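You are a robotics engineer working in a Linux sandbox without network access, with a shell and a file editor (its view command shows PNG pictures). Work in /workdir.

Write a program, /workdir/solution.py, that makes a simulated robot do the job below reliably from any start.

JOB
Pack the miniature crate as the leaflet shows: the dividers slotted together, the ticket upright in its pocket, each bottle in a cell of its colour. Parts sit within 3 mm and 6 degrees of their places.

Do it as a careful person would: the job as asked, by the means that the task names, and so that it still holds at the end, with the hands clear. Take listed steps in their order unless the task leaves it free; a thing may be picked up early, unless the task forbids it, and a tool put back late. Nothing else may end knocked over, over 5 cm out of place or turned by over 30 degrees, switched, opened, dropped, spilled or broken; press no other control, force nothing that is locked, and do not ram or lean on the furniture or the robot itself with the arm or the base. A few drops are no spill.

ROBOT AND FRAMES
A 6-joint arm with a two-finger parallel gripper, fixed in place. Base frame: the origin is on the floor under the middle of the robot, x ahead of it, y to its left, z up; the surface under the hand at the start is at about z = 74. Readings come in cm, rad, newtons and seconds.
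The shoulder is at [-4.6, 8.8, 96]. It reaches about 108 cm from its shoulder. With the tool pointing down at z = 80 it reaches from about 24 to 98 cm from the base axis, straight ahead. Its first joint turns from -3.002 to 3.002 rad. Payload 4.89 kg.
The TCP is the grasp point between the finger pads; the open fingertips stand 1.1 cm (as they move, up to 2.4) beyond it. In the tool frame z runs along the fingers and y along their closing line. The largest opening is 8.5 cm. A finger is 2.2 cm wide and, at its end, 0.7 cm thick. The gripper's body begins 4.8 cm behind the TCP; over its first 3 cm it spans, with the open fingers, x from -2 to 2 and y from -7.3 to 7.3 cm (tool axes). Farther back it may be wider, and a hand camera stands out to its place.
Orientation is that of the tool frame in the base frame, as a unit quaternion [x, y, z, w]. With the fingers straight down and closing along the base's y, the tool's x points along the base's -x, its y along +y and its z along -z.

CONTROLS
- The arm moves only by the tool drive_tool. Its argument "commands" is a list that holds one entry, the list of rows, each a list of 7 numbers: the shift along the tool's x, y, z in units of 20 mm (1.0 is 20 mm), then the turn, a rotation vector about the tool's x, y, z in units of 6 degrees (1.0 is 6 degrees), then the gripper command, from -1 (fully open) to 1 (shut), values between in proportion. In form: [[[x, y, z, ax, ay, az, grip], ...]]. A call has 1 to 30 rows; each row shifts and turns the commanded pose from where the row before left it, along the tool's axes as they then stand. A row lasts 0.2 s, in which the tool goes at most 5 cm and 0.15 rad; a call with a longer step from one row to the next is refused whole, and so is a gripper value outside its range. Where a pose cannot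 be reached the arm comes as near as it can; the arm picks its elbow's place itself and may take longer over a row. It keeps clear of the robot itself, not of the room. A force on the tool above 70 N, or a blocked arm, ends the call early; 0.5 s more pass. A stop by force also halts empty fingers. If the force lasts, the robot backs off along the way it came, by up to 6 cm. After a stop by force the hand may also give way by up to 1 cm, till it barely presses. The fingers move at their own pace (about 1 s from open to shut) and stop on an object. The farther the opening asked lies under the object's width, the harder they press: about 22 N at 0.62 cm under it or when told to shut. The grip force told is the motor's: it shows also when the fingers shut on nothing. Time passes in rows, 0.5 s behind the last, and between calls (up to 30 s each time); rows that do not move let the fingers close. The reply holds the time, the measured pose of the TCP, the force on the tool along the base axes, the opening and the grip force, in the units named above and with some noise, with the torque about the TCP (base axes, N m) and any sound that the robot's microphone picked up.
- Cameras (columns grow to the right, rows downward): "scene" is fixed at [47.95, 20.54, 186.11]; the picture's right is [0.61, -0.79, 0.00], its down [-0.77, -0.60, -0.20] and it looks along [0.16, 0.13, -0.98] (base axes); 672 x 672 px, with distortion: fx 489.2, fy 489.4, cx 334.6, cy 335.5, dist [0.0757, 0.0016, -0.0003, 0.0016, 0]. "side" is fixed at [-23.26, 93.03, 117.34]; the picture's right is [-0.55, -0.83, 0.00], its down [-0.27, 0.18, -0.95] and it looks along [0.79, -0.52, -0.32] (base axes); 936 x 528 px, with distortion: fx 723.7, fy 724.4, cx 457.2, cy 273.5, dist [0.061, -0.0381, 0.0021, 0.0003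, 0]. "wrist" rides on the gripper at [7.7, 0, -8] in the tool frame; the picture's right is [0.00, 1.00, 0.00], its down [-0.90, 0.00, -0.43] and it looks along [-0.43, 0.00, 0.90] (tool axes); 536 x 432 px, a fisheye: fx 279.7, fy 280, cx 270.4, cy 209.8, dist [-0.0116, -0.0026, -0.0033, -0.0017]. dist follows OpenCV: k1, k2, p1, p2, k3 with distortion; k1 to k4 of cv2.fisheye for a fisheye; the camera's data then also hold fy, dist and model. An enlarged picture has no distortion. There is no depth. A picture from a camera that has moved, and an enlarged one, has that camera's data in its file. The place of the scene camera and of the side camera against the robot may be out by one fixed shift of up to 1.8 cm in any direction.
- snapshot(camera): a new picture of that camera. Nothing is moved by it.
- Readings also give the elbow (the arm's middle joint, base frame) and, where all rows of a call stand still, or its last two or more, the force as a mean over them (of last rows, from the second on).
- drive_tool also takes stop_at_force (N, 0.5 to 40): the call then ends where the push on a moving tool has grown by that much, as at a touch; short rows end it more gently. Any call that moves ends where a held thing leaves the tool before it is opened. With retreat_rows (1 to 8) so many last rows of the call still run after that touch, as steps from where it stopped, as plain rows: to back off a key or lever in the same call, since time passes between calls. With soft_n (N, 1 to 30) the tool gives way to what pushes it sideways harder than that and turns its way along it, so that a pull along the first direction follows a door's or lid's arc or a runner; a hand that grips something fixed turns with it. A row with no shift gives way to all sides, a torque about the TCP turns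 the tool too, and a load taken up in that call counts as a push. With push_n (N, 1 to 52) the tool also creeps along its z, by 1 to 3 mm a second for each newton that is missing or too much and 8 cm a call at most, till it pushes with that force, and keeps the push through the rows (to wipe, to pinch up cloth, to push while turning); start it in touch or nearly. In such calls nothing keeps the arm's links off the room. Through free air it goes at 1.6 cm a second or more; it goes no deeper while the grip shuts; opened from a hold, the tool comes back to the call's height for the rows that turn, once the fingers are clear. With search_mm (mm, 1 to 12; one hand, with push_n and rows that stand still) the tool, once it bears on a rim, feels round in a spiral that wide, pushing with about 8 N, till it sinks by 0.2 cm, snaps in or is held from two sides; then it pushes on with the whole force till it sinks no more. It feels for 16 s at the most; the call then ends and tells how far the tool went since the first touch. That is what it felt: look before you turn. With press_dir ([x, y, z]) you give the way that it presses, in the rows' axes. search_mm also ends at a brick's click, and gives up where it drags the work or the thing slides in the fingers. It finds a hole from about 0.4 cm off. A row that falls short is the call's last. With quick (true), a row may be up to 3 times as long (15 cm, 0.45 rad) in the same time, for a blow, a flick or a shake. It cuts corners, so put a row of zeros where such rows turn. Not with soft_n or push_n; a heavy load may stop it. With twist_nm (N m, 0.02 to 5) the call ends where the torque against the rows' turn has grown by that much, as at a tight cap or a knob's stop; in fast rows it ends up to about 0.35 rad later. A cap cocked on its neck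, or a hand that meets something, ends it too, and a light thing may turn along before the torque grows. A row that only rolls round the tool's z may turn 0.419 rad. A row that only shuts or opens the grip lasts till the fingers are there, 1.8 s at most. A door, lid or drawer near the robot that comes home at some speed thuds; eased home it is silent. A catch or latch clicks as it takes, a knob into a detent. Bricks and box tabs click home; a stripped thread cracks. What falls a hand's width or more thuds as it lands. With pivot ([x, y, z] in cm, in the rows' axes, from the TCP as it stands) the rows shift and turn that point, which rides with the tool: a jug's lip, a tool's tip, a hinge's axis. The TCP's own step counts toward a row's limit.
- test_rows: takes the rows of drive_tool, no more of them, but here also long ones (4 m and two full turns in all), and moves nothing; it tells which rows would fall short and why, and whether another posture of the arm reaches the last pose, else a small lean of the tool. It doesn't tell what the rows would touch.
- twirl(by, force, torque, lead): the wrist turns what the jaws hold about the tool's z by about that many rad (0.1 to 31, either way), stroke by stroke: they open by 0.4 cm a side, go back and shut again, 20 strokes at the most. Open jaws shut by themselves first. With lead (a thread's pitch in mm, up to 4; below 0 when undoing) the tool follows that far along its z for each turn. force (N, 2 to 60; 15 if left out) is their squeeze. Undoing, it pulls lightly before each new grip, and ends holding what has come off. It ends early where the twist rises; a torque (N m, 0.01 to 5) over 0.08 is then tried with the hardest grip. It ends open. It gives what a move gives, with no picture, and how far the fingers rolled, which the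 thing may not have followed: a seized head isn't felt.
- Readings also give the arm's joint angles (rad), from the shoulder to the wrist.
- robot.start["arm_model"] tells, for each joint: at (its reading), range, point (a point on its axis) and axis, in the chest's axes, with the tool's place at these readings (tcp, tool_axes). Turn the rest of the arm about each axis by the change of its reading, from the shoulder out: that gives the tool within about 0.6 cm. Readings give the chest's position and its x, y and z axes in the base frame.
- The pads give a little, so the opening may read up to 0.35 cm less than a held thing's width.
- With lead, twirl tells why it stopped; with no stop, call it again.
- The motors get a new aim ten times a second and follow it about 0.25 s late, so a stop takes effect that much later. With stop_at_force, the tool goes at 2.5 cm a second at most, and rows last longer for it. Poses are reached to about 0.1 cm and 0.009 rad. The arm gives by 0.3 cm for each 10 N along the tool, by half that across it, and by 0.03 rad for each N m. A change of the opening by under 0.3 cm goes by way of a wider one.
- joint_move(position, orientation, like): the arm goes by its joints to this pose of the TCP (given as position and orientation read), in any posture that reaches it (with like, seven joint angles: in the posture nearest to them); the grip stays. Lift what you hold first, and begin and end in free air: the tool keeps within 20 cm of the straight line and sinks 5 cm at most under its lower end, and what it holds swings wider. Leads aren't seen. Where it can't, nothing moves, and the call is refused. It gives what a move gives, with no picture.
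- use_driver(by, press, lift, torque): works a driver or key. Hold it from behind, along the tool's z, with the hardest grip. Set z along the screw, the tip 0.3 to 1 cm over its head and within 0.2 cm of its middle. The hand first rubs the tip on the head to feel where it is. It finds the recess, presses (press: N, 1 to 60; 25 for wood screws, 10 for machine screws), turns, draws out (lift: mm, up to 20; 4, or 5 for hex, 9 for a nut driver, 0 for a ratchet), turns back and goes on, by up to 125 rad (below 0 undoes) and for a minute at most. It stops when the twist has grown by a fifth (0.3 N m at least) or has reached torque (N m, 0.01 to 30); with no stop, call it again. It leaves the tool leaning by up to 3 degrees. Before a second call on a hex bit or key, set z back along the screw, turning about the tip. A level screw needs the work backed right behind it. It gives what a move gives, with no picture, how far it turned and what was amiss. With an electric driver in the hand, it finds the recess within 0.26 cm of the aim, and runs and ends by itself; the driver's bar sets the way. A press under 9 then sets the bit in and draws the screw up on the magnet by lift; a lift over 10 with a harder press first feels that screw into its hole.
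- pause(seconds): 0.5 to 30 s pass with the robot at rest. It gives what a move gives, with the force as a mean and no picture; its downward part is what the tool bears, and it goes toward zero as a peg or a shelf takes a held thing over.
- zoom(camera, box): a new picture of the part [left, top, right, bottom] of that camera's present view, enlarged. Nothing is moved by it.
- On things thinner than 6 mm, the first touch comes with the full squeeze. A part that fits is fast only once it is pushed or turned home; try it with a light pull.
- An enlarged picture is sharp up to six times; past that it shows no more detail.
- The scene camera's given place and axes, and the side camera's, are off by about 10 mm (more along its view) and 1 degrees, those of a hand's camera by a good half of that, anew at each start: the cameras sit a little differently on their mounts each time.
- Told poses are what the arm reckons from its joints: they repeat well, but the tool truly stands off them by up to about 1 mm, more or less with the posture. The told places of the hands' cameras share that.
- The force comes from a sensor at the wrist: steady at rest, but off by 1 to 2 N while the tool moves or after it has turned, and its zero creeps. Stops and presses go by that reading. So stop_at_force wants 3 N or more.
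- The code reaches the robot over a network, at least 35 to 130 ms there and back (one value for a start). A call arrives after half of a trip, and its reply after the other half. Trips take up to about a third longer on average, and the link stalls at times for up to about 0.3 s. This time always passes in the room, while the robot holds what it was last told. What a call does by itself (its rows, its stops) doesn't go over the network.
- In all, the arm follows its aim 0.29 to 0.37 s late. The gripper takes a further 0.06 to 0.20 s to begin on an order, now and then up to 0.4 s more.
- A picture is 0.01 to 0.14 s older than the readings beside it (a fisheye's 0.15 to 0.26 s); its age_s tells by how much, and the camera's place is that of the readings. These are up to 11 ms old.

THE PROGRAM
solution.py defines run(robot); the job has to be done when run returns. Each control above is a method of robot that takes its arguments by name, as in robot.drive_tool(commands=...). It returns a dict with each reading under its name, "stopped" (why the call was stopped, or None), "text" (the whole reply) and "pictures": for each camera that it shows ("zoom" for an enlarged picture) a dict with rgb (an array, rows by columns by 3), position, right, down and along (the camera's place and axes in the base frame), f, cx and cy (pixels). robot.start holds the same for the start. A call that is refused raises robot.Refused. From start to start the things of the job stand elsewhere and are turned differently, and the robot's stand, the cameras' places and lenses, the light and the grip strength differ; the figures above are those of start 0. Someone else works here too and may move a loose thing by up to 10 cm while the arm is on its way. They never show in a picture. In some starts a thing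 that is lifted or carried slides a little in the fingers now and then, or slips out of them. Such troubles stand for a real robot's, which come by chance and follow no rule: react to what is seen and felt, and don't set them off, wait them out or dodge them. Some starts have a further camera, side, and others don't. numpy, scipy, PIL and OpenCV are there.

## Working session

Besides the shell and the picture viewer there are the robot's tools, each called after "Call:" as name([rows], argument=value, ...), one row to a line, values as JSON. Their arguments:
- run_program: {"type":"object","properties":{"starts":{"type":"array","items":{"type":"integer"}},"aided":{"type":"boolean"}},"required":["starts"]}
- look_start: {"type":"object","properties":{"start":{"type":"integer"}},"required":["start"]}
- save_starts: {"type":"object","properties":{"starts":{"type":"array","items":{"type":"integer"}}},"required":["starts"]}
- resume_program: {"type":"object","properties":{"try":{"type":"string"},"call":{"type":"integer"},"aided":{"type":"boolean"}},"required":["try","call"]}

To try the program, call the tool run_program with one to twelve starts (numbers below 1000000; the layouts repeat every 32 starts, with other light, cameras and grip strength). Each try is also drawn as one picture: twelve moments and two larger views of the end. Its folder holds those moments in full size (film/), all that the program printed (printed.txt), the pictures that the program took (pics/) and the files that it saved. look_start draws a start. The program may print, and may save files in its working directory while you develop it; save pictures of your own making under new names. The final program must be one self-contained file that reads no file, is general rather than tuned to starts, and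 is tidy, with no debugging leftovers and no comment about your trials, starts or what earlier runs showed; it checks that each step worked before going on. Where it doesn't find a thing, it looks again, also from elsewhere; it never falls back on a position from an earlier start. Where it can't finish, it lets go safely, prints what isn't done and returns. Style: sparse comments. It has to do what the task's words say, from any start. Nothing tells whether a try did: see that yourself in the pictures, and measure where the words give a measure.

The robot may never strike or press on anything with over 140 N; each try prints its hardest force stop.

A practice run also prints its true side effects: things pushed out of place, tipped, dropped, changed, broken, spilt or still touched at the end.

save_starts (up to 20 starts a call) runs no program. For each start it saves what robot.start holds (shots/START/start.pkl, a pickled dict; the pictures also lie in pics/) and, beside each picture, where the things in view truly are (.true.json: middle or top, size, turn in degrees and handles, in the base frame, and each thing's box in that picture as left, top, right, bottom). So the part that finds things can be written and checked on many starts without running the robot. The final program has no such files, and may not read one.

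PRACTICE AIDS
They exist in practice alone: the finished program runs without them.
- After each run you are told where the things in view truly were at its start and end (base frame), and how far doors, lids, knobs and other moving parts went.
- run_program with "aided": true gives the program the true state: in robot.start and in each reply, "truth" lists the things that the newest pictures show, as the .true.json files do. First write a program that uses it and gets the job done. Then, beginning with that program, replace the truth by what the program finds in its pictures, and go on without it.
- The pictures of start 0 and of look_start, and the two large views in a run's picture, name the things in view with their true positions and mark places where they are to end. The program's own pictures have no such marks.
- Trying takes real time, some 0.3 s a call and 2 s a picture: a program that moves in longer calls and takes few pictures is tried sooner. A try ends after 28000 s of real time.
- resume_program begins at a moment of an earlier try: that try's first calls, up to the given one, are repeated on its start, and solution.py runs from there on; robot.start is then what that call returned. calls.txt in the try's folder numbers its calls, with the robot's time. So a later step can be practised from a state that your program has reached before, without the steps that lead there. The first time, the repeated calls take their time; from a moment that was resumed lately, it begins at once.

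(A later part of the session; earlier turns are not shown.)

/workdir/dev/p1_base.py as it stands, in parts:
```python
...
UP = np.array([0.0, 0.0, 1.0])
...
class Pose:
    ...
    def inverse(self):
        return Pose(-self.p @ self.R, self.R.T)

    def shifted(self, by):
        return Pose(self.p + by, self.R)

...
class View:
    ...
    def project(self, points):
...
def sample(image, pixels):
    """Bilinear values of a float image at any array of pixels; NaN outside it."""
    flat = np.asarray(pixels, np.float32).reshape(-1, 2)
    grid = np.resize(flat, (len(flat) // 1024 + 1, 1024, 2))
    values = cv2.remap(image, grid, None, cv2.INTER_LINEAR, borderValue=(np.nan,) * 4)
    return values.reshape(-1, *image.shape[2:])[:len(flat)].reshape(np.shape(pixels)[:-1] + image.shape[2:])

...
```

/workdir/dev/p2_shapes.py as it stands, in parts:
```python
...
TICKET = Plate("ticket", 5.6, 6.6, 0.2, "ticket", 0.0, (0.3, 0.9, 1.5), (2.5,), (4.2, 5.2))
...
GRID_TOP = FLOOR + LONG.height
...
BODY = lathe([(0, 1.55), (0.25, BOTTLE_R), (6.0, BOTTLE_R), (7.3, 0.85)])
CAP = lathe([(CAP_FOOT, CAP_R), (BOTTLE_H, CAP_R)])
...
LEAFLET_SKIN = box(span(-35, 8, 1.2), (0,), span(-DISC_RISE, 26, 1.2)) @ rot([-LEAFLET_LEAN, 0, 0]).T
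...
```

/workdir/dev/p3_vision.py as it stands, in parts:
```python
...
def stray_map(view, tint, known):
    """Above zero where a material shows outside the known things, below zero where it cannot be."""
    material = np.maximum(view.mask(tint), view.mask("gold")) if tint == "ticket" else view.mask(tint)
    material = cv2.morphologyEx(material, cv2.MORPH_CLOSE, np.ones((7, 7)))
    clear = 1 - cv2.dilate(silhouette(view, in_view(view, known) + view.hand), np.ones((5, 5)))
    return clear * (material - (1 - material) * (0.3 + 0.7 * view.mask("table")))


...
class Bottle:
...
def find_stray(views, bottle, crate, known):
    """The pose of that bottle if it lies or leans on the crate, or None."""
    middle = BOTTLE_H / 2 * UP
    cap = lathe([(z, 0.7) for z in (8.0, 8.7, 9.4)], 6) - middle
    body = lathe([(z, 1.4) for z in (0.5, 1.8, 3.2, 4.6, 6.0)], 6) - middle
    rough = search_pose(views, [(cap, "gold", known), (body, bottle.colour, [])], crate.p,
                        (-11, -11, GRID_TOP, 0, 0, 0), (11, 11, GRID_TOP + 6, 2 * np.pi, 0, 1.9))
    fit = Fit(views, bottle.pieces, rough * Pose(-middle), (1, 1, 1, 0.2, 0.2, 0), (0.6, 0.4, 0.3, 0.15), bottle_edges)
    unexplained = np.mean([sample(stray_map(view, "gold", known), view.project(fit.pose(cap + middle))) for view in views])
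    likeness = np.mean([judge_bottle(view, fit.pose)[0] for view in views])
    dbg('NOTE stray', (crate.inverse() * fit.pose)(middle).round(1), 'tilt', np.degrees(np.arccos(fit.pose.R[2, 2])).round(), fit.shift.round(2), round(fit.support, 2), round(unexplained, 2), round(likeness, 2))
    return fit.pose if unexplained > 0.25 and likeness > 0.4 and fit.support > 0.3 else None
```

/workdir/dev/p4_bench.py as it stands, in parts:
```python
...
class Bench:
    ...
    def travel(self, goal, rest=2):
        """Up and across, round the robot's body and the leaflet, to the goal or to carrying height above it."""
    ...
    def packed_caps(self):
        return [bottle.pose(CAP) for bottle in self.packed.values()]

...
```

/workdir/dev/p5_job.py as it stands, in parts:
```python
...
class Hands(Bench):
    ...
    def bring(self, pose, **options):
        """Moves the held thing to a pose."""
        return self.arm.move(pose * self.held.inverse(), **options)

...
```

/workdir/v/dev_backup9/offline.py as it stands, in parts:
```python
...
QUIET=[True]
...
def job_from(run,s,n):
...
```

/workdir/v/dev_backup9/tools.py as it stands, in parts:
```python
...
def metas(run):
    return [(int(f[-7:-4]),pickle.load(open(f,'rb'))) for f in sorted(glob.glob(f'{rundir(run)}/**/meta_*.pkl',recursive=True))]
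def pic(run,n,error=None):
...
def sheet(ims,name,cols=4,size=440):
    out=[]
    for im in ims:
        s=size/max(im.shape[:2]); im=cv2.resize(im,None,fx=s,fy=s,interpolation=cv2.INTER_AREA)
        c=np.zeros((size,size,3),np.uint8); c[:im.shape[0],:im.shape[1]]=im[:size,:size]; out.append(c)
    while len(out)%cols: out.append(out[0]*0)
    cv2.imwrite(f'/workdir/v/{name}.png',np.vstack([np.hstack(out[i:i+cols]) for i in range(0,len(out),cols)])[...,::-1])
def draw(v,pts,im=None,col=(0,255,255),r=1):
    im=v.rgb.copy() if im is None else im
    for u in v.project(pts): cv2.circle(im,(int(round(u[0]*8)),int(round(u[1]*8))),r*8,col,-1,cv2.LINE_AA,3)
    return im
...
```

```bash
cd /workdir/dev; cat p4_bench.py; cat x_inject.py; cat x_res.py; cat mkr.py; cat mkx.py; cat build.py
```

```text
# Looking about, and moving among what has been seen

class Bench:
    def __init__(self, robot):
        self.robot = robot
        self.arm = Arm(robot)
        self.kin, self.home = self.arm.kin, self.arm.pose
        self.lenses = {name: View(robot.start["pictures"][name]) for name in ("scene", "wrist")}
        self.mount = self.arm.pose.inverse() * self.lenses["wrist"].told
        self.error = {name: np.zeros(6) for name in self.lenses}
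        self.table = {}
        self.crate = self.rack = self.leaflet = None
        self.parts = [Part(LONG, 5, 0, PITCH / 2), Part(LONG, 4, 0, -PITCH / 2),
                      Part(SHORT, 3, 0, 0, np.pi / 2), Part(SHORT, 2, PITCH, 0, np.pi / 2),
                      Part(SHORT, 1, -PITCH, 0, np.pi / 2), Part(TICKET, 0, 0, POCKET_Y)]
        self.bottles = []
        self.packed = {}
        self.load = self.held = self.source = self.dropped = None

    def camera(self, name):
        view = self.lenses[name]
        if name == "wrist":
            view.told = self.arm.pose * self.mount
        return view.corrected(self.error[name])

    def look(self, name="wrist", points=None, box=None):
        """A picture, enlarged to the given points or box if there are any."""
        if points is not None:
            pixels = self.camera(name).project(points)
            box = np.r_[pixels.min(0) - 6, pixels.max(0) + 6]
        if box is None:
            picture = self.robot.snapshot(camera=name)["pictures"][name]
        else:
            size = np.array(self.lenses[name].rgb.shape[1::-1])
            half = np.maximum((np.array(box[2:]) - box[:2]) / 2, size[0] / 12)
            middle = np.clip((np.array(box[2:]) + box[:2]) / 2, 20, size - 20)
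            box = np.r_[np.maximum(middle - half, 0), np.minimum(middle + half, size)]
            picture = self.robot.zoom(camera=name, box=[int(v) for v in box])["pictures"]["zoom"]
        table = self.table.get(name)
        if table is None and self.crate:
            table = self.table[name] = table_colour(View(picture), self.crate.p, 13, 30)
        if table is None:
            table = table_colour(View(picture), self.arm.pose.p, 0, 45)
        if table is None:
            raise Mishap("the table is not in view")
        #D
        self.log_picture(name, picture, table)
        #E
        view = Picture(picture, table, self.error[name])
        view.hand = [self.arm.pose(piece) for piece in hand_pieces(self.arm.width)[:8]] if name == "wrist" else []
        return view

    #D
    def log_picture(self, name, picture, table):
        import pickle
        self.count = getattr(self, 'count', 0) + 1
        self.truth = self.robot.last.get('truth')
        pr = lambda p: None if p is None else (p.p, p.R)
        meta = dict(name=name, pic={k: v for k, v in picture.items()}, table=table, error=self.error[name].copy(),
                    tool=(self.arm.pose.p, self.arm.pose.R), width=self.arm.width, truth=self.truth, tag=getattr(self, 'tag', ''),
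                    crate=pr(self.crate), rack=pr(self.rack), leaflet=pr(self.leaflet), held=pr(self.held), call=self.robot.calls,
                    parts=[(p.place, pr(p.pose)) for p in self.parts], bottles=[(b.colour, pr(b.pose)) for b in self.bottles], packed={k: b.colour for k, b in self.packed.items()})
        meta['pic']['rgb'] = None
        meta['sum'] = int(picture['rgb'].astype(np.int64).sum())
        pickle.dump(meta, open('meta_%03d.pkl' % self.count, 'wb'))
        dbg('  pic', self.count, name, meta['tag'], 'call', self.robot.calls)

    def log_truth(self, word, near):
        things = self.truth.get('things') if isinstance(self.truth, dict) else self.truth
        for t in things or []:
            if word in t['name'] and np.linalg.norm(np.array(t['centre']) - near) < 2:
                dbg('    truth', t['name'], t['centre'], 'off', np.round(np.array(t['centre']) - near, 2), 'yaw', t['yaw'], 'tilt', t['tilt'])
    #E

    def obstacles(self, without=None):
        things = [thing for thing in [*self.parts, *self.bottles, *self.packed.values()]
                  if thing.pose and thing is not without and thing is not self.load]
        fixed = [(self.crate, CRATE_SKIN), (self.rack, RACK_SKIN), (self.leaflet, LEAFLET_SKIN)]
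        return np.concatenate([np.zeros((0, 3))] + [thing.pose(thing.skin) for thing in things]
                              + [pose(skin) for pose, skin in fixed if pose])

    def room(self, pose, opening, obstacles):
        return min(clearance(pose, opening, obstacles), self.kin.wrist_clearance(pose, obstacles))

    def shortfall(self, pose):
        """How much higher the hand and its load have to be to pass over standing bottles."""
        lack = HAND_HEIGHT - pose(np.concatenate(hand_pieces(self.arm.opening)))[:, 2].min()
        if self.load:
            lack = max(lack, CARRY_HEIGHT - (pose * self.held)(self.load.skin)[:, 2].min())
        return max(0.0, lack)

    def aloft(self, pose):
        for _ in range(2):
            pose = pose.shifted(self.shortfall(self.kin.eased(pose)) * UP)
        return self.kin.eased(pose)

    def travel(self, goal, rest=2):
        """Up and across, round the robot's body and the leaflet, to the goal or to carrying height above it."""
        arm, obstacles = self.arm, self.obstacles()
        start, end = self.aloft(arm.aim), self.aloft(goal)
        dip = max(self.shortfall(pose) for pose in arm.path([end], 4.0, start))
        start, end = (self.kin.eased(pose.shifted(dip * UP)) for pose in (start, end))
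        radius = lambda pose: np.hypot(*pose.p[:2])
        inwards = lambda pose, by: pose.shifted(by * unit(at_height(-pose.p, 0)))
        least, line = min(BODY_RADIUS, radius(start), radius(end)), arm.path([end], 4.0, start)
        thirds = line[len(line) // 3], line[2 * len(line) // 3]
        wide = [inwards(pose, min(0, radius(pose) - least - 3)) for pose in thirds]
        routes = [[end], [*wide, end]]
        for back in (6, 14, 24):
            a, b = (inwards(pose, min(back, radius(pose) - least)) for pose in (start, end))
            routes += [[a, end], [b, end], [a, b, end]]
        room = lambda legs: min(min(self.room(pose, arm.opening, obstacles), radius(pose) - least + 3)
                                for pose in arm.path(legs, 4.0, start))
        legs = next((legs for legs in routes if room(legs) > 0.9), None) or max(routes, key=room)
        dbg('route', routes.index(legs), round(room(legs), 2))
        if room(legs) < min(0.2, self.room(start, arm.opening, obstacles) - 0.2) or not self.kin.reaches(end, spare=0):
            raise Blocked("there is no free way for the hand")
        legs = [start] * int(start.p[2] > arm.aim.p[2] + 0.2) + legs
        arm.move(*legs, step=3.0 if self.load else 4.5, rest=rest)

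    def view_from(self, eye, yaws, lean=0.0):
        """Brings the hand camera to a point, facing the yaw that takes the least turn; tells whether it got there."""
        poses = [self.kin.eased(Pose(eye, tool(yaw, lean)) * Pose(-HAND_CAMERA)) for yaw in np.atleast_1d(yaws)]
        roll = self.kin.solve(self.arm.aim)[1]
        self.arm.opening = FULL_OPEN
        for pose in sorted(poses, key=lambda pose: abs(self.kin.solve(pose)[1] - roll)):
            with contextlib.suppress(Blocked):
                self.travel(pose)
                return True
        return False

    def lookouts(self):
        """Pictures of the table from both cameras, with the arm in one place after another."""
        yield self.look("scene")
        home = bearing((self.crate or self.arm.pose).p - self.kin.foot)
        for radius, turn in ((48, -0.9), (62, -0.6), (48, -0.2), (66, -0.2), (62, 0.2), (62, 0.55), (48, 0.8)):
            if self.view_from(at_height(self.kin.foot + radius * heading(home + turn), TABLE + 40), home + turn):
                yield self.look("scene")
                yield self.look("wrist")

    def locate_crate(self):
        self.tag = 'crate'
        for view in self.lookouts():
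            crate = find_crate(view, self.kin.foot + [35, 0, 0], 110)
            if crate:
                self.crate = crate if crate.R[:, 1] @ crate.p > 0 else crate * HALF_TURN
                if self.calibrate(view):
                    return
                self.crate, self.table = None, {}
        raise Trouble("the crate was not found")

    def calibrate(self, first):
        """Finds the crate's exact place and how the cameras truly sit, from several views of its rim."""
        rough, flat = self.crate, (3, 3, 0, 0, 0, 0.2)
        self.view_from(rough([0, -3, 32]), rough.yaw + np.pi / 2)
        view = self.look()
        crate = find_crate(view, rough.p, 25)
        if not crate:
            return False
        crate = standing(*crate.p, rough.yaw + wrap(crate.yaw - rough.yaw, np.pi))
        self.crate = Fit([view], [(CRATE, "dark")], crate, flat, (1.5, 0.8, 0.5), crate_edges).pose
        views = []
        for turn, rise, aside in ((0, 27, 0), (0, 18, -7), (0, 18, 7), (1, 18, 0), (-1, 18, 0)):
            yaw = self.crate.yaw + np.pi / 2 * (1 + turn)
            self.view_from(self.crate([aside, 0, RIM + rise]) - heading(yaw) * (CRATE_HALF[1 - abs(turn)] - 2.8), yaw)
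            views.append(self.look(points=self.crate(CRATE[1::2] * [1.2, 1.25, 1])))
        fit = Fit(views, [(CRATE, "dark")], self.crate, flat, (1.5, 1.0, 0.7, 0.4, 0.2, 0.12), crate_edges,
                  (0.5, 0.5, 1.0, 0.01, 0.01, 0.01), np.zeros(6))
        dbg('calib', np.round(fit.pose.p, 3), np.degrees(fit.pose.yaw), np.round(fit.error, 4).tolist(), fit.support)
        if fit.support < 0.7:
            return False
        self.front, self.crate, self.error["wrist"] = fit.pose, fit.pose, fit.error
        dbg('pocket', views[0].corrected(fit.error).share("table", self.crate(POCKET_LIP)))
        if views[0].corrected(fit.error).share("table", self.crate(POCKET_LIP)) > 0.7:
            self.crate = self.crate * HALF_TURN
        if not first.hand:
            mine = Fit([first], [(CRATE, "dark")], rough, flat, (1.2, 0.8)).pose
            turn = rot(wrap(self.crate.yaw - mine.yaw, np.pi) * UP)
            error = first.told.inverse() * Pose(self.crate.p, turn) * Pose(-mine.p) * first.told
            self.error["scene"] = np.r_[error.p, turn_of(error.R)]
            dbg('scene error', self.error['scene'].round(3))
        return True

    def read_plan(self):
        self.tag = 'leaflet'
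        for x, y, z, lean in ((4, 7, 31, 0.15), (14, 5, 30, 0.2), (-8, 5, 30, 0.2), (0, -6, 26, 0.6),
                              (25, -20, 36, 0.6), (-25, -20, 36, 0.6)):
            self.view_from(self.front([x, y, z]), self.front.yaw + np.pi / 2, lean)
            for name in ("wrist", "scene"):
                for patch in colourful_patch(self.look(name)):
                    reading = read_leaflet(self.look(name, box=patch), self.crate)
                    if reading and all(reading[0].count(colour) == 4 for colour in COLOURS):
                        plan, self.leaflet = reading
                        dbg('plan', plan, (self.front.inverse() * self.leaflet).p.round(1), np.degrees(self.leaflet.yaw))
                        return plan
        raise Trouble("the leaflet could not be read")

    def locate_rack(self):
        self.tag = 'rack'
        racked = [part for part in self.parts if part.place == "rack"]
        for view in self.lookouts():
            centre = find_patch(view, view.mask("wood"), self.crate, 20)
            if centre is not None:
                yaw = bearing(centre - self.kin.foot)
                self.view_from(at_height(centre, TABLE + 30) - heading(yaw) * 9, yaw)
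                rack = find_rack(self.look(points=at_height(centre, TABLE) + lathe([(0, 18), (7, 18)])), centre, racked)
                if rack:
                    return self.set_rack(rack)
        raise Trouble("the rack was not found")

    def set_rack(self, rack):
        self.rack = rack
        for part in self.parts:
            if part.place == "rack":
                part.pose = rack * part.slot

    def refit_rack(self, views, cover=()):
        """Corrects the rack's pose, and tells whether it is where it was thought to be."""
        plates = [*cover, *(part.pose(part.plate.corners) for part in self.parts if part.place == "rack")]
        fit = Fit(views, [(RACK, "wood")], self.rack, (0.5, 0.5, 0, 0, 0, 0.05), (0.55, 0.3, 0.15, 0.1),
                  in_sight(plates))
        dbg('rack refit', fit.shift.round(2), round(fit.support, 2))
        if fit.support > 0.35:
            self.set_rack(fit.pose)
        return fit.support > 0.35

    def over_crate(self, point, margin=0.0):
        return (abs(self.crate.inverse()(point)[:2]) < CRATE_HALF + margin).all()

    def packed_caps(self):
        return [bottle.pose(CAP) for bottle in self.packed.values()]

    def notice_bottles(self, view):
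        """Brings the list of loose bottles up to date with a picture, and returns those that it shows."""
        seen, leaflet = [], self.leaflet(LEAFLET_SKIN)
        for found in find_bottles(view, TABLE, self.packed_caps() + [leaflet]):
            drawn = self.leaflet.inverse()(found.middle)[1] > -1.7 and covered(view, found.middle, leaflet, 1.0)
            if drawn or self.over_crate(found.middle):
                continue
            known = [bottle for bottle in self.bottles if bottle.colour == found.colour and bottle not in seen
                     and flat_distance(bottle.middle, found.middle) < 3]
            seen.append(known[0] if known else found)
            seen[-1].pose = found.pose
            self.bottles = [bottle for bottle in self.bottles if bottle not in known] + seen[-1:]
        for bottle in [bottle for bottle in self.bottles if bottle not in seen]:
            if view.share("table", bottle.pose(lathe([(z, 0.6) for z in (6.5, 8, 9.5)], 6))) > 0.8:
                self.bottles.remove(bottle)
        dbg('bottles seen', len(seen), 'known', len(self.bottles), 'packed', len(self.packed))
        return seen

    def survey(self):
        """Looks about until every bottle is accounted for, or there is nowhere left to look from."""
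        self.tag = 'survey'
        overview = self.look("scene", points=self.front(box((-30, 58), (-26, 36), (0, 10))))
        for view in itertools.chain([overview], self.lookouts()):
            self.notice_bottles(view)
            known = [bottle.colour for bottle in [*self.bottles, *self.packed.values()]]
            if all(known.count(colour) >= 4 for colour in COLOURS):
                return

    def refit_crate(self, view, cover=()):
        keep = lambda view, pose, points, tint: crate_edges(view, pose, points, tint) & ~hidden(view, points, cover)
        fit = Fit([view], [(CRATE, "dark")], self.crate, (0.2, 0.2, 0, 0, 0, 0.02), (0.4, 0.2, 0.12), keep)
        dbg('crate refit', fit.shift.round(3), round(fit.support, 2), len(fit.marks))
        if fit.support > 0.5:
            self.crate = fit.pose

    def look_into_crate(self, turn=0, wide=1.0):
        """A picture from above; with a turn, one from a little aside."""
        eye = self.crate(wide * (5 * heading(0.8 + 2 * turn) * bool(turn) + (RIM + 20) * UP))
        self.view_from(eye, self.crate.yaw + np.arange(4) * np.pi / 2, -0.2)
        view = self.look(points=self.crate(wide * CRATE * [1.2, 1.3, 1.8]))
        self.refit_crate(view, [bottle.pose(BOTTLE_HULL) for bottle in self.packed.values()])
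        return view
SALT = 3
PLATES, BOTTLES = 2, 2
class Job(Job):
    def __init__(self, robot):
        super().__init__(robot)
        self.rng = rng = np.random.default_rng(int(robot.start['position'][0] * 100) % 9973 + 10000 * SALT)
        self.todo = {self.parts[i]: (0 if rng.random() < 0.7 else rng.random(), 0) for i in rng.choice(6, PLATES, replace=False)}
        self.todo.update({int(c): (rng.choice([0, rng.random(), 0.93, 1.0]), rng.choice([0, 0.35, 0.35])) for c in rng.choice(12, BOTTLES, replace=False)})

    def inject(self, key, seat):
        if key in self.todo:
            f, tilt = self.todo.pop(key)
            a, b = self.aloft(self.arm.aim), self.aloft(seat * self.held.inverse())
            if f:
                path = self.arm.path([b], 1.0, a)
                self.travel(path[int(f * (len(path) - 1))])
            else:
                self.arm.move(a, step=3)
            if tilt:
                self.arm.move(self.kin.eased(Pose(self.arm.aim.p, rot(tilt * heading(self.rng.random() * 6.3)) @ self.arm.aim.R)), rest=1)
            print('INJECT', self.load.name, round(f, 2), tilt, 'call', self.robot.calls)
            dbg('NOTE INJECT', self.load.name, round(f, 2), tilt, 'call', self.robot.calls)
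            self.arm.fingers(self.arm.width + 0.8)
            raise Slipped('injected')

    def check_held_plate(self, seat, slack):
        self.inject(self.load, seat)
        return super().check_held_plate(seat, slack)

    def lower_into_cell(self, seat):
        self.inject(len(self.packed), seat)
        return super().lower_into_cell(seat)
def run(robot):
    job = restored(robot)
    try:
        part = [p for p in job.parts if p.place == 'loose'][0]
        job.insist(job.fit_plate, part)
        print('RECOVERED')
    except Exception:
        import traceback
        dbg(traceback.format_exc())
        print(traceback.format_exc()[-300:])
"""mkr.py RUN START META X.py...: an experiment that restores the job's state from a picture's meta; resume at that picture's call"""
import sys,pickle,base64,os,numpy as np,glob
run,start,n=map(int,sys.argv[1:4])
m=pickle.load(open(f'/workdir/runs/{run:03d}_start{start}/meta_{n:03d}.pkl','rb'))
s=pickle.load(open(f'/workdir/shots/{start%32}/start.pkl','rb'))
tables={}
errors={}
for f in sorted(glob.glob(f'/workdir/runs/{run:03d}_start{start}/meta_*.pkl'))[:n]:
    k=pickle.load(open(f,'rb')); tables[k['name']]=k['table']; errors[k['name']]=k['error']
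for p in s['pictures'].values(): p['rgb']=p['rgb'].shape
def plain(x):
    if isinstance(x,dict): return {k:plain(v) for k,v in x.items()}
    if isinstance(x,(list,tuple)): return [plain(v) for v in x]
    if isinstance(x,(np.ndarray,np.generic)): return x.tolist()
    return x
m.pop('truth'); m.pop('pic'); s.pop('text',None); s.pop('truth',None)
src=''.join(open(f'/workdir/dev/{f}.py').read() for f in ('p1_base','p2_shapes','p3_vision','p4_bench','p5_job','p6_job'))
src+=f'''

STATE = {plain((s,m,tables,errors))!r}
def restored(robot):
    s, m, tables, errors = STATE
    now = robot.start
    robot = Counted(robot)
    for p in s['pictures'].values(): p['rgb'] = np.zeros(p['rgb'], np.uint8)
    robot.start = s
    robot.calls = m['call']
    job = Job(robot)
    P = lambda p: None if p is None else Pose(*p)
    job.table = {{k: np.array(v) for k, v in tables.items()}}; job.error = {{k: np.array(v) for k, v in errors.items()}}
    job.crate, job.rack, job.leaflet = P(m['crate']), P(m['rack']), P(m['leaflet'])
    job.front = job.crate if job.crate.R[:, 1] @ job.crate.p > 0 else job.crate * HALF_TURN
    for part, (place, pose) in zip(job.parts, m['parts']): part.place, part.pose = place, P(pose)
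    job.bottles = [Bottle(c, P(p)) for c, p in m['bottles']]
    job.packed = {{k: Bottle(c, Pose(job.crate(CELLS[k]))) for k, c in m['packed'].items()}}
    job.arm.note(now if 'position' in now else robot.pause(seconds=0.5)); job.arm.aim = job.arm.pose; job.arm.opening = min(8.5, job.arm.width)
    job.truth = None
    return job
'''
src+=''.join('\n\n'+open(a).read() for a in sys.argv[4:])
open('/workdir/solution.py','w').write(src); compile(src,'s','exec'); print('resume at call',m['call'])
import sys,os
files=[f for f in ('p1_base','p2_shapes','p3_vision','p4_bench','p5_job','p6_job') if os.path.exists(f'/workdir/dev/{f}.py')]
src=''.join(open(f'/workdir/dev/{f}.py').read() for f in files)+''.join('\n\n'+open(a).read() for a in sys.argv[1:])
open('/workdir/solution.py','w').write(src); compile(src,'s','exec')
import sys,re
src=''.join(open(f'/workdir/dev/{f}.py').read() for f in ('p1_base','p2_shapes','p3_vision','p4_bench','p5_job','p6_job'))
if 'final' in sys.argv:
    src=re.sub(r'(?ms)^ *#D\n.*?^ *#E\n','',src)
    src=re.sub(r'(?m)^ *(dbg\(|self\.tag = |self\.log_truth\().*\n','',src)
    src=re.sub(r'\n{4,}','\n\n\n',src)
    src=re.sub(r'\n\n\n(    +\S)',r'\n\n\1',src)
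open('/workdir/solution.py','w').write(src)
compile(src,'solution.py','exec')
print(len(src.splitlines()),'lines')
```

```bash
cd /workdir/dev; grep -n -A14 "def lower_into_cell" /workdir/v/dev_backup9/p6_job.py; grep -n -A48 "^def find_plate" /workdir/v/dev_backup9/p3_vision.py; cat offline.py; cat tools.py
```

```text
106:    def lower_into_cell(self, seat):
107-        """Tells whether the held bottle went in."""
108-        self.travel(seat * self.held.inverse(), rest=0)
109-        for offset in ((0, 0), (0.3, 0), (-0.3, 0), (0, 0.3), (0, -0.3)):
110-            aim = seat.shifted(self.crate.R[:, :2] @ offset)
111-            self.bring(aim.shifted((GRID_TOP + 1.6) * UP), step=1.5, rest=2)
112-            if not self.bring(aim.shifted(4.6 * UP), step=0.25, touch=5):
113-                self.bring(aim.shifted(-0.15 * UP), step=0.45, touch=6)
114-            dbg('gap', self.gap(seat))
115-            if self.gap(seat) < 2.0:
116-                return True
117-        return False
118-
119-    def upright_bottle(self, colour):
120-        """A bottle of that colour, seen standing just now."""
333:def find_plate(views, plate, centre, known):
334-    """The pose, at any tilt, in which the plate best covers what the known things leave unexplained; or None."""
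335-    cells = box(span(0.5, plate.length - 0.5, 1.1) - plate.length / 2, (0,), span(0.5, plate.height - 0.5, 1.1) - plate.height / 2)
336-    maps = [cv2.GaussianBlur(stray_map(view, plate, known), (0, 0), 0.35 * view.f[0] / np.linalg.norm(centre - view.pose.p))
337-            for view in views]
338-
339-    def score(x):
340-        R = Rotation.from_euler("ZYX", x[:, 3:]).as_matrix()
341-        points = x[:, None, :3] + cells @ R.transpose(0, 2, 1)
342-        total = 3 * np.minimum(0, points[..., 2].min(1) - TABLE)
343-        for view, gain in zip(views, maps):
344-            ray = x[:, :3] - view.pose.p
345-            area = (abs((unit(ray) * R[:, :, 1]).sum(1)) + 0.08) * (25 / np.linalg.norm(ray, axis=1)) ** 2
346-            total += area * np.nan_to_num(sample(gain, view.project(points))).mean(1)
347-        return total * plate.length * plate.height / len(views)
348-
349-    random = np.random.default_rng(0)
350-    x = random.uniform([-10, -10, 0.2, 0, -0.15, 0], [10, 10, 7, np.pi, 0.15, np.pi], (12000, 6)) + np.r_[centre[:2], TABLE, 0, 0, 0]
351-    for count, step in zip(np.geomspace(120, 6, 30).astype(int), np.geomspace(1.2, 0.04, 30)):
352-        x = x[np.argsort(-score(x))[:count]]
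353-        trials = x + step * random.normal(size=(40, count, 6)) * [1, 1, 0.7, 0.15, 0.08, 0.25] * (np.arange(40) > 0)[:, None, None]
354-        x = trials[score(trials.reshape(-1, 6)).reshape(40, count).argmax(0), np.arange(count)]
355-    best = x[score(x).argmax()]
356-    rough = Pose(best[:3], Rotation.from_euler("ZYX", best[3:]).as_matrix())
357-    fits = [Fit(views, [(plate.corners - plate.middle, plate.tint)], Pose(rough.p, rough.R @ edge.R), np.array([1, 1, 1, 0.3, 0.1, 0.1]),
358-                (0.7, 0.5, 0.3, 0.15, 0.1), lambda view, pose, points, tint: ~hidden(view, points, known)) for edge in plate.edges[::2]]
359-    fit = max(fits, key=lambda fit: fit.support)
360-    dbg('supports', [round(fit.support, 2) for fit in fits])
361-    dbg('find_plate', score(x).max().round(1), best.round(2).tolist(), fit.shift.round(2), round(fit.support, 2), len(fit.marks))
362-    if fit.support < 0.45 or len(fit.marks) < 25:
363-        return None
364-    level = lambda points: np.nan_to_num([sample(view.tint(plate.tint), view.project(points)).mean() for view in views]).mean()
365-    ways = [fit.pose * Pose(np.zeros(3), rot([turn, 0, 0])) * Pose(-plate.middle) for turn in (0, np.pi)]
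366-    dbg('ways', ['%.2f %.2f' % (pose.R[2, 2], level(pose(plate.marks)) / level(pose(plate.blank))) for pose in ways])
367-    pose = min(ways, key=lambda pose: level(pose(plate.marks)) / level(pose(plate.blank)) - 0.4 * (pose.R[2, 2] > 0.85))
368-    return pose if pose.R[2, 1] > 0 else pose * HALF_TURN
369-
370-
371-class Part:
372-    """A plate with its slot in the rack and its seat in the crate."""
373-
374-    def __init__(self, plate, slot, x, y, yaw=0.0):
375-        self.plate, self.name, self.skin = plate, plate.name, plate.skin
376-        self.slot = Pose([0, 4.0 * slot - 10, RACK_FLOOR + plate.height])
377-        self.seat = standing(x, y, (POCKET_FLOOR if plate is TICKET else FLOOR) + plate.height, yaw)
378-        self.pose = None
379-        self.place = "rack"
380-        self.refusals = 0
381-
from tools import *
for f in ('p4_bench','p5_job','p6_job'): exec(open(f'/workdir/dev/{f}.py').read())
QUIET=[True]
def dbg(*a):
    LAST.append(a)
    if not QUIET[0]: print(*a)
LAST=[]
class Fake:
    def __init__(s,start): s.start=start
RUNS={0:13,1:13,2:13,4:13,7:13,8:13,9:13,10:13,3:12,5:12,6:12}
def job_at(s,k):
    job=Job(Fake(pickle.load(open(f'/workdir/shots/{s}/start.pkl','rb'))))
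    m=[m for n,m in metas((RUNS[s],s)) if m['tag'].endswith('hover')][0]
    job.crate=job.front=Pose(*m['crate']); job.leaflet=Pose(*m['leaflet'])
    job.bottles=[Bottle(c,Pose(*p)) for c,p in m['bottles']]
    job.set_rack(Pose(*m['rack']))
    for part in job.parts[:k]: part.pose,part.place=job.crate*part.seat,'crate'
    job.parts[k].place='loose'
    return job
def fallen(job,part,case):
    y=part.slot.p[1]; pl=part.plate; h=pl.height
    def at(footy,footz,sign,slope):
        R=rot([0,0,0 if sign<0 else np.pi])@rot([np.pi/2-slope,0,0])
        return job.rack*Pose([0,footy,footz],R)*Pose([0,0,h])
    if case=='flat+':
        if y+h/2<11.3: return at(y,2.2+pl.thickness/2,1,0)
        return at(11.3,2.35,1,-np.arcsin(2.2/h))
    if case=='lean':
        if pl is TICKET: return at(-11.3,2.3,-1,-np.arcsin(2.2/h))
        return at(y,2.1,-1,np.radians(47))
    if case=='table':
        return at(15 if pl is LONG else -15,pl.thickness/2,1 if pl is LONG else -1,0)
def job_from(run,s,n):
    job=Job(Fake(pickle.load(open(f'/workdir/shots/{s%32}/start.pkl','rb')))); m=meta((run,s),n)
    P=lambda p: None if p is None else Pose(*p)
    job.crate,job.rack,job.leaflet=P(m['crate']),P(m['rack']),P(m['leaflet']); job.front=job.crate
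    for part,(place,pose) in zip(job.parts,m['parts']): part.place,part.pose=place,P(pose)
    job.bottles=[Bottle(c,P(p)) for c,p in m['bottles']]
    job.packed={k:Bottle(c,Pose(job.crate(CELLS[k]))) for k,c in m['packed'].items()}
    return job
import pickle,glob,json,os,time,sys
for f in ('p1_base','p2_shapes','p3_vision'): exec(open(f'/workdir/dev/{f}.py').read())
_idx={}
def dbg(*a): print(*a)
def rundir(n):
    if isinstance(n,tuple): return f'/workdir/runs/{n[0]:03d}_start{n[1]}'
    return glob.glob(f'/workdir/runs/{int(n):03d}_*')[0]
def meta(run,n):
    d=rundir(run); f=glob.glob(f'{d}/**/meta_{n:03d}.pkl',recursive=True)[0]
    return pickle.load(open(f,'rb'))
def metas(run):
    return [(int(f[-7:-4]),pickle.load(open(f,'rb'))) for f in sorted(glob.glob(f'{rundir(run)}/**/meta_*.pkl',recursive=True))]
def pic(run,n,error=None):
    d=rundir(run); m=meta(run,n)
    if d not in _idx:
        c=f'/workdir/v/idx_{os.path.basename(d)}.pkl'
        if not os.path.exists(c):
            pickle.dump({int(cv2.imread(f).astype(np.int64).sum()):f for f in glob.glob(d+'/pics/*.png')},open(c,'wb'))
        _idx[d]=pickle.load(open(c,'rb'))
    p=dict(m['pic']); p['rgb']=cv2.imread(_idx[d][m['sum']])[...,::-1].copy()
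    v=Picture(p,m['table'],m['error'] if error is None else error); v.meta=m; v.tool=Pose(*m['tool']); v.crate=Pose(*m['crate']) if m['crate'] else None
    v.hand=[v.tool(p) for p in hand_pieces(m['width'])[:8]] if m['name']=='wrist' else []
    return v
def maskim(v):
    im=np.zeros_like(v.rgb)+60
    for k,c in dict(table=(120,120,100),dark=(0,0,0),wood=(150,80,30),white=(255,255,255),red=(255,0,0),blue=(0,60,255),gold=(255,170,0),ticket=(150,255,0)).items(): im[v.mask(k)>0]=c
    return im
def sheet(ims,name,cols=4,size=440):
    out=[]
    for im in ims:
        s=size/max(im.shape[:2]); im=cv2.resize(im,None,fx=s,fy=s,interpolation=cv2.INTER_AREA)
        c=np.zeros((size,size,3),np.uint8); c[:im.shape[0],:im.shape[1]]=im[:size,:size]; out.append(c)
    while len(out)%cols: out.append(out[0]*0)
    cv2.imwrite(f'/workdir/v/{name}.png',np.vstack([np.hstack(out[i:i+cols]) for i in range(0,len(out),cols)])[...,::-1])
def draw(v,pts,im=None,col=(0,255,255),r=1):
    im=v.rgb.copy() if im is None else im
    for u in v.project(pts): cv2.circle(im,(int(round(u[0]*8)),int(round(u[1]*8))),r*8,col,-1,cv2.LINE_AA,3)
    return im
def label(im,t):
    im=im.copy(); cv2.putText(im,str(t),(6,24),0,0.7,(255,0,255),2); return im
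```

```bash
cd /workdir/dev; python3 - <<'E'
import re
s=open('p6_job.py').read()
old='''        self.travel(seat * self.held.inverse(), rest=0)
        for offset in ((0, 0), (0.3, 0), (-0.3, 0), (0, 0.3), (0, -0.3)):
            aim = seat.shifted(self.crate.R[:, :2] @ offset)
            if self.bring(aim.shifted((GRID_TOP + 1.6) * UP), step=0.5, touch=8):
                return False
'''
new='''        self.travel(seat * self.held.inverse())
        if self.bring(seat.shifted((GRID_TOP + 1.6) * UP), step=0.5, touch=8):
            return False
        for offset in ((0, 0), (0.3, 0), (-0.3, 0), (0, 0.3), (0, -0.3)):
            aim = seat.shifted(self.crate.R[:, :2] @ offset)
            self.bring(aim.shifted((GRID_TOP + 1.6) * UP), step=1.5, rest=2)
'''
assert old in s
open('p6_job.py','w').write(s.replace(old,new))
s=open('p3_vision.py').read()
old='''    unexplained = np.mean([sample(stray_map(view, "gold", known), view.project(fit.pose(cap + middle))) for view in views])
'''
new='''    cap = fit.pose(cap + middle)
    unexplained = np.mean([sample(stray_map(view, "gold", known), view.project(cap)) for view in views])
'''
assert old in s
open('p3_vision.py','w').write(s.replace(old,new))
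E
python3 mkx.py x_inject.py; ls /workdir/runs | tail -12; grep -E "^(NOTE|MISHAP)" /workdir/runs/041_start135/log.txt | tail -12;  grep -E "^(NOTE|MISHAP)" /workdir/runs/041_start140/log.txt | tail -12
```

```text
040_start131
040_start132
040_start133
041_start134
041_start135
041_start136
041_start137
041_start138
041_start139
041_start140
041_start141
042_start137
NOTE INJECT red bottle 0.93 0.35 call 430
MISHAP injected call 431
NOTE strays 0 0
MISHAP the arm fell short call 470
MISHAP the arm fell short call 489
MISHAP the arm fell short call 506
MISHAP the arm fell short call 525
MISHAP the arm fell short call 544
MISHAP the arm fell short call 563
MISHAP the arm fell short call 582
MISHAP the arm fell short call 601
MISHAP the arm fell short call 620
MISHAP injected call 253
NOTE found ticket [  5.8 -10.1   3.4] slope -10.0 roll 0.97
NOTE hook
NOTE lay down
NOTE found ticket [ 21.  -39.9   0. ] slope 0.0 roll -0.01
NOTE pinch; ledge [ 24.1 -17.5   6.5] [ 7.4 -0.   6.5]
NOTE found ticket [ 24.2 -17.5   6.5] slope -1.0 roll -0.0
NOTE hook
NOTE regrip 0.28
NOTE INJECT blue bottle 0.93 0.0 call 475
MISHAP injected call 476
NOTE strays 0 0
```

```bash
cd /workdir/dev; cat > t_stray.py <<'E'
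from offline import *
import sys
QUIET[0]=False
for run,s,col in ((41,135,'red'),(41,140,'blue')):
    ms=[(n,m) for n,m in metas((run,s)) if m['tag']=='stray']
    print(run,s,[n for n,_ in ms])
    groups=[ms[i:i+3] for i in range(0,len(ms),3)]
    for g in groups:
        job=job_from(run,s,g[-1][0])
        views=[pic((run,s),n) for n,_ in g]
        ticket=job.parts[-1]
        b=Bottle(col,Pose([0,0,0]))
        known=[ticket.pose(TICKET.corners)]+job.packed_caps()+[job.leaflet(LEAFLET_SKIN)]
        t=time.time()
        p=find_stray(views,b,job.crate,known)
        print(p is not None, round(time.time()-t,1))
        if p:
            sheet([draw(v,p(np.r_[BODY,CAP])) for v in views],f'stray{s}',3,500)
E
python3 t_stray.py
```

```text
41 135 [70, 92]
search 1.06 [45.66, 49.63, 84.74, 3.26, -0.04, 0.52]
NOTE stray [0.3 2.  8.9] tilt 49.0 [ 0.35  0.69 -1.4   0.31 -0.12  0.  ] 0.43 0.08 0.49
False 0.6
41 140 [85]
search 3.79 [45.08, 57.31, 88.55, 4.96, 0.07, 2.38]
NOTE stray [-0.4 -3.  14.5] tilt 133.0 [-0.02 -0.55 -0.25 -0.05  0.02  0.  ] 0.39 0.63 0.26
False 0.3
```

Call:
run_program(starts=[135,140,136,137,138], aided=true)

```text
start 135: the program ran to its end; ended at 864 s after 480 calls; force stops 0; side effects: none; picture: runs/043_start135/film.png
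truly, at the start (base frame, cm): long divider middle [30.2, 66.6, 77.6], turned -48.0 degrees; long divider middle [33.2, 69.3, 77.6], turned -48.0 degrees; short divider middle [21.2, 58.6, 77.6], turned -48.0 degrees; short divider middle [24.2, 61.3, 77.6], turned -48.0 degrees; short divider middle [27.2, 64.0, 77.6], turned -48.0 degrees; batch ticket middle [18.3, 56.1, 77.9], turned -48.0 degrees; round red miniature middle [61.3, 37.1, 78.9], turned -168.0 degrees; round blue miniature middle [73.9, 40.4, 78.9], turned 42.0 degrees; round white miniature middle [53.6, 23.9, 78.9], turned -155.0 degrees; round red miniature middle [50.7, 57.1, 78.9], turned 47.0 degrees; round blue miniature middle [51.4, 17.2, 78.9], turned -175.0 degrees; round white miniature middle [55.0, 33.0, 78.9], turned -125.0 degrees; round red miniature middle [88.9, 42.0, 78.9], turned -22.0 degrees; round blue miniature middle [74.8, 22.8, 78.9], turned -46.0 degrees; round white miniature middle [59.2, 51.1, 78.9], turned 40.0 degrees; round red miniature middle [36.9, 34.5, 78.9], turned -41.0 degrees
truly, at the end (base frame, cm): long divider middle [42.8, 46.9, 77.4], turned -45.0 degrees; long divider middle [45.7, 49.8, 77.4], turned -45.0 degrees; short divider middle [41.3, 51.3, 77.4], turned -135.0 degrees; short divider middle [47.2, 45.4, 77.4], turned -135.0 degrees; short divider middle [44.2, 48.4, 77.4], turned -135.0 degrees; batch ticket middle [39.4, 43.5, 78.7], turned -46.0 degrees; round red miniature middle [44.2, 38.7, 81.1], turned 140.0 degrees; round blue miniature middle [39.7, 52.6, 79.3], turned 117.0 degrees; round white miniature middle [37.0, 49.7, 79.3], turned -125.0 degrees; round red miniature middle [42.8, 55.5, 79.3], turned 47.0 degrees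; round blue miniature middle [48.7, 44.0, 79.3], turned -145.0 degrees; round white miniature middle [42.7, 49.6, 79.3], turned -110.0 degrees; round red miniature middle [45.9, 46.8, 79.3], turned -21.0 degrees; round blue miniature middle [74.8, 22.8, 78.9], turned -46.0 degrees; round white miniature middle [48.7, 49.8, 79.3], turned 40.0 degrees; round red miniature middle [51.5, 46.9, 79.3], turned -41.0 degrees
INJECT short divider 0 0 call 86
Trying again: injected.
INJECT ticket 0 0 call 228
Trying again: injected.
INJECT blue bottle 0.81 0.35 call 283
Trying again: injected.
INJECT red bottle 0.93 0.35 call 382
Trying again: injected.
Stopped: no red bottle was found.
Not in place: the bottle in row 3, place 2, the bottle in row 3, place 3, the bottle in row 3, place 4.

start 140: the program ran to its end; ended at 907 s after 494 calls; force stops 0; side effects: none; picture: runs/043_start140/film.png
truly, at the start (base frame, cm): long divider middle [35.9, 83.2, 77.6], turned -19.0 degrees; long divider middle [37.2, 86.9, 77.6], turned -19.0 degrees; short divider middle [32.0, 71.8, 77.6], turned -19.0 degrees; short divider middle [33.3, 75.6, 77.6], turned -19.0 degrees; short divider middle [34.6, 79.4, 77.6], turned -19.0 degrees; batch ticket middle [30.7, 68.1, 77.9], turned -19.0 degrees; round red miniature middle [59.3, 71.1, 78.9], turned -128.0 degrees; round blue miniature middle [83.0, 51.2, 78.9], turned 67.0 degrees; round white miniature middle [84.8, 28.7, 78.9], turned 8.0 degrees; round red miniature middle [53.6, 35.0, 78.9], turned 155.0 degrees; round blue miniature middle [34.1, 54.0, 78.9], turned 19.0 degrees; round white miniature middle [65.3, 49.6, 78.9], turned -38.0 degrees; round red miniature middle [77.8, 32.2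, 78.9], turned 109.0 degrees; round blue miniature middle [72.9, 37.0, 78.9], turned 177.0 degrees; round white miniature middle [51.5, 72.5, 78.9], turned -151.0 degrees; round red miniature middle [87.1, 43.2, 78.9], turned 117.0 degrees
truly, at the end (base frame, cm): long divider middle [46.3, 57.6, 77.4], turned -45.0 degrees; long divider middle [49.1, 60.5, 77.4], turned -45.0 degrees; short divider middle [44.8, 61.9, 77.4], turned 45.0 degrees; short divider middle [50.7, 56.1, 77.4], turned 45.0 degrees; short divider middle [47.7, 59.0, 77.4], turned 45.0 degrees; batch ticket middle [42.8, 54.1, 78.7], turned -44.0 degrees; round red miniature middle [46.2, 66.4, 79.3], turned -129.0 degrees; round blue miniature middle [46.3, 54.7, 79.3], turned 57.0 degrees; round white miniature middle [49.4, 51.9, 79.3], turned -159.0 degrees; round red miniature middle [55.1, 57.7, 79.3], turned 170.0 degrees; round blue miniature middle [49.2, 63.5, 79.3], turned 19.0 degrees; round white miniature middle [46.3, 60.4, 79.3], turned -38.0 degrees; round red miniature middle [49.1, 57.7, 79.3], turned 137.0 degrees; round blue miniature middle [52.2, 54.8, 79.3], turned -153.0 degrees; round white miniature middle [52.0, 60.6, 79.3], turned -151.0 degrees; round red miniature middle [43.4, 57.6, 79.3], turned 177.0 degrees
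INJECT short divider 0.06 0 call 170
Trying again: injected.
INJECT ticket 0 0 call 224
Trying again: injected.
INJECT blue bottle 0.93 0.0 call 407
Trying again: injected.
INJECT white bottle 0.93 0.0 call 449
Trying again: injected.
The crate is packed.

start 136: the program ran to its end; ended at 1016 s after 530 calls; force stops 0; side effects: none; picture: runs/043_start136/film.png
truly, at the start (base frame, cm): long divider middle [28.5, 83.2, 77.6], turned -21.0 degrees; long divider middle [30.0, 86.9, 77.6], turned -21.0 degrees; short divider middle [24.2, 72.0, 77.6], turned -21.0 degrees; short divider middle [25.6, 75.7, 77.6], turned -21.0 degrees; short divider middle [27.1, 79.5, 77.6], turned -21.0 degrees; batch ticket middle [22.8, 68.4, 77.9], turned -21.0 degrees; round red miniature middle [68.2, 24.6, 78.9], turned 72.0 degrees; round blue miniature middle [73.5, 38.4, 78.9], turned 109.0 degrees; round white miniature middle [55.2, 40.3, 78.9], turned 0.0 degrees; round red miniature middle [43.2, 69.7, 78.9], turned -134.0 degrees; round blue miniature middle [42.7, 32.8, 78.9], turned -23.0 degrees; round white miniature middle [74.8, 50.8, 78.9], turned -9.0 degrees; round red miniature middle [61.3, 36.5, 78.9], turned -148.0 degrees; round blue miniature middle [46.4, 62.8, 78.9], turned 140.0 degrees; round white miniature middle [52.0, 48.4, 78.9], turned -18.0 degrees; round red miniature middle [67.2, 41.4, 78.9], turned -22.0 degrees
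truly, at the end (base frame, cm): long divider middle [35.7, 54.0, 77.4], turned -45.0 degrees; long divider middle [38.6, 57.0, 77.4], turned 135.0 degrees; short divider middle [34.3, 58.3, 77.4], turned 45.0 degrees; short divider middle [40.1, 52.6, 77.4], turned 45.0 degrees; short divider middle [37.1, 55.5, 77.4], turned 45.0 degrees; batch ticket middle [32.2, 50.5, 78.7], turned -45.0 degrees; round red miniature middle [32.7, 53.9, 79.3], turned 117.0 degrees; round blue miniature middle [35.7, 51.1, 79.3], turned 94.0 degrees; round white miniature middle [41.5, 56.9, 79.3], turned 15.0 degrees; round red miniature middle [35.7, 62.6, 79.3], turned -134.0 degrees; round blue miniature middle [41.5, 51.2, 79.3], turned -9.0 degrees; round white miniature middle [38.5, 48.2, 79.3], turned 51.0 degrees; round red miniature middle [44.3, 54.1, 79.3], turned -133.0 degrees; round blue miniature middle [38.6, 59.7, 79.3], turned 140.0 degrees; round white miniature middle [29.9, 56.9, 79.3], turned 11.0 degrees; round red miniature middle [38.5, 54.0, 79.3], turned 9.0 degrees
INJECT long divider 0 0 call 30
Trying again: injected.
Trying again: the fingers missed the fallen long divider.
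Trying again: the fingers missed the fallen long divider.
INJECT short divider 0 0 call 161
Trying again: injected.
INJECT white bottle 0.66 0.0 call 331
Trying again: injected.
Trying again: the white bottle is not where it was.
INJECT white bottle 0.93 0.35 call 446
Trying again: injected.
The crate is packed.

start 137: the program ran to its end; ended at 927 s after 495 calls; force stops 0; side effects: none; picture: runs/043_start137/film.png
truly, at the start (base frame, cm): long divider middle [27.0, 69.6, 77.6], turned -25.0 degrees; long divider middle [28.7, 73.3, 77.6], turned -25.0 degrees; short divider middle [21.9, 58.8, 77.6], turned -25.0 degrees; short divider middle [23.6, 62.4, 77.6], turned -25.0 degrees; short divider middle [25.3, 66.0, 77.6], turned -25.0 degrees; batch ticket middle [20.3, 55.3, 77.9], turned -25.0 degrees; round red miniature middle [84.6, 26.5, 78.9], turned 122.0 degrees; round blue miniature middle [63.5, 62.6, 78.9], turned 91.0 degrees; round white miniature middle [58.7, 57.6, 78.9], turned 100.0 degrees; round red miniature middle [36.5, 46.4, 78.9], turned 61.0 degrees; round blue miniature middle [68.8, 38.7, 78.9], turned 144.0 degrees; round white miniature middle [61.7, 18.1, 78.9], turned 109.0 degrees; round red miniature middle [45.0, 30.2, 78.9], turned 79.0 degrees; round blue miniature middle [73.0, 33.4, 78.9], turned 164.0 degrees; round white miniature middle [55.1, 63.9, 78.9], turned 113.0 degrees; round red miniature middle [75.0, 45.5, 78.9], turned 147.0 degrees
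truly, at the end (base frame, cm): long divider middle [46.3, 50.4, 77.4], turned -45.0 degrees; long divider middle [49.2, 53.3, 77.4], turned -45.0 degrees; short divider middle [44.9, 54.8, 77.4], turned 45.0 degrees; short divider middle [50.6, 49.0, 77.4], turned -135.0 degrees; short divider middle [47.7, 51.9, 77.4], turned 45.0 degrees; batch ticket middle [42.9, 47.1, 78.7], turned 135.0 degrees; round red miniature middle [43.4, 50.7, 79.3], turned 137.0 degrees; round blue miniature middle [46.4, 47.6, 79.3], turned 72.0 degrees; round white miniature middle [52.1, 53.4, 79.3], turned 100.0 degrees; round red miniature middle [46.4, 59.0, 79.3], turned 57.0 degrees; round blue miniature middle [49.2, 56.3, 79.3], turned 159.0 degrees; round white miniature middle [49.3, 44.6, 79.3], turned 94.0 degrees; round red miniature middle [55.0, 50.4, 79.3], turned 94.0 degrees; round blue miniature middle [43.5, 56.2, 79.3], turned -121.0 degrees; round white miniature middle [46.2, 53.4, 79.3], turned 99.0 degrees; round red miniature middle [49.2, 50.4, 79.3], turned 162.0 degrees
INJECT long divider 0 0 call 38
Trying again: injected.
INJECT ticket 0.03 0 call 208
Trying again: injected.
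INJECT blue bottle 0.93 0.35 call 295
Trying again: injected.
INJECT blue bottle 0.29 0.35 call 448
Trying again: injected.
The crate is packed.

start 138: the program ran to its end; ended at 948 s after 533 calls; force stops 0; side effects: none; picture: runs/043_start138/film.png
truly, at the start (base frame, cm): long divider middle [38.9, 79.6, 77.6], turned -40.0 degrees; long divider middle [41.5, 82.6, 77.6], turned -40.0 degrees; short divider middle [31.2, 70.4, 77.6], turned -40.0 degrees; short divider middle [33.8, 73.5, 77.6], turned -40.0 degrees; short divider middle [36.4, 76.5, 77.6], turned -40.0 degrees; batch ticket middle [28.6, 67.5, 77.9], turned -40.0 degrees; round red miniature middle [87.9, 30.2, 78.9], turned 49.0 degrees; round blue miniature middle [84.4, 39.8, 78.9], turned 54.0 degrees; round white miniature middle [68.5, 44.3, 78.9], turned 26.0 degrees; round red miniature middle [42.7, 47.5, 78.9], turned 73.0 degrees; round blue miniature middle [71.7, 49.4, 78.9], turned 142.0 degrees; round white miniature middle [78.7, 42.6, 78.9], turned 7.0 degrees; round red miniature middle [70.0, 35.2, 78.9], turned 115.0 degrees; round blue miniature middle [80.4, 21.5, 78.9], turned -12.0 degrees; round white miniature middle [71.0, 59.4, 78.9], turned -176.0 degrees; round red miniature middle [62.2, 66.0, 78.9], turned 88.0 degrees
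truly, at the end (base frame, cm): long divider middle [50.0, 54.0, 77.4], turned -45.0 degrees; long divider middle [52.8, 57.0, 77.4], turned -45.0 degrees; short divider middle [48.5, 58.4, 77.4], turned -135.0 degrees; short divider middle [54.3, 52.6, 77.4], turned -135.0 degrees; short divider middle [51.4, 55.5, 77.4], turned -135.0 degrees; batch ticket middle [46.6, 50.6, 78.7], turned -45.0 degrees; round red miniature middle [52.9, 54.1, 79.3], turned 76.0 degrees; round blue miniature middle [46.9, 59.9, 79.3], turned 114.0 degrees; round white miniature middle [44.1, 57.0, 79.3], turned 29.0 degrees; round red miniature middle [47.0, 54.0, 79.3], turned 131.0 degrees; round blue miniature middle [52.7, 59.9, 79.3], turned 157.0 degrees; round white miniature middle [52.8, 48.3, 79.3], turned -22.0 degrees; round red miniature middle [58.7, 54.1, 79.3], turned 130.0 degrees; round blue miniature middle [49.8, 51.2, 79.3], turned 15.0 degrees; round white miniature middle [49.9, 56.9, 79.3], turned -171.0 degrees; round red miniature middle [49.9, 62.8, 79.3], turned 88.0 degrees
INJECT long divider 0 0 call 66
Trying again: injected.
INJECT short divider 0 0 call 180
Trying again: injected.
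INJECT red bottle 1.0 0.0 call 253
Trying again: injected.
INJECT blue bottle 1.0 0.35 call 294
Trying again: injected.
Trying again: it slipped out of the fingers.
Trying again: it slipped out of the fingers.
Trying again: it slipped out of the fingers.
The crate is packed.
```

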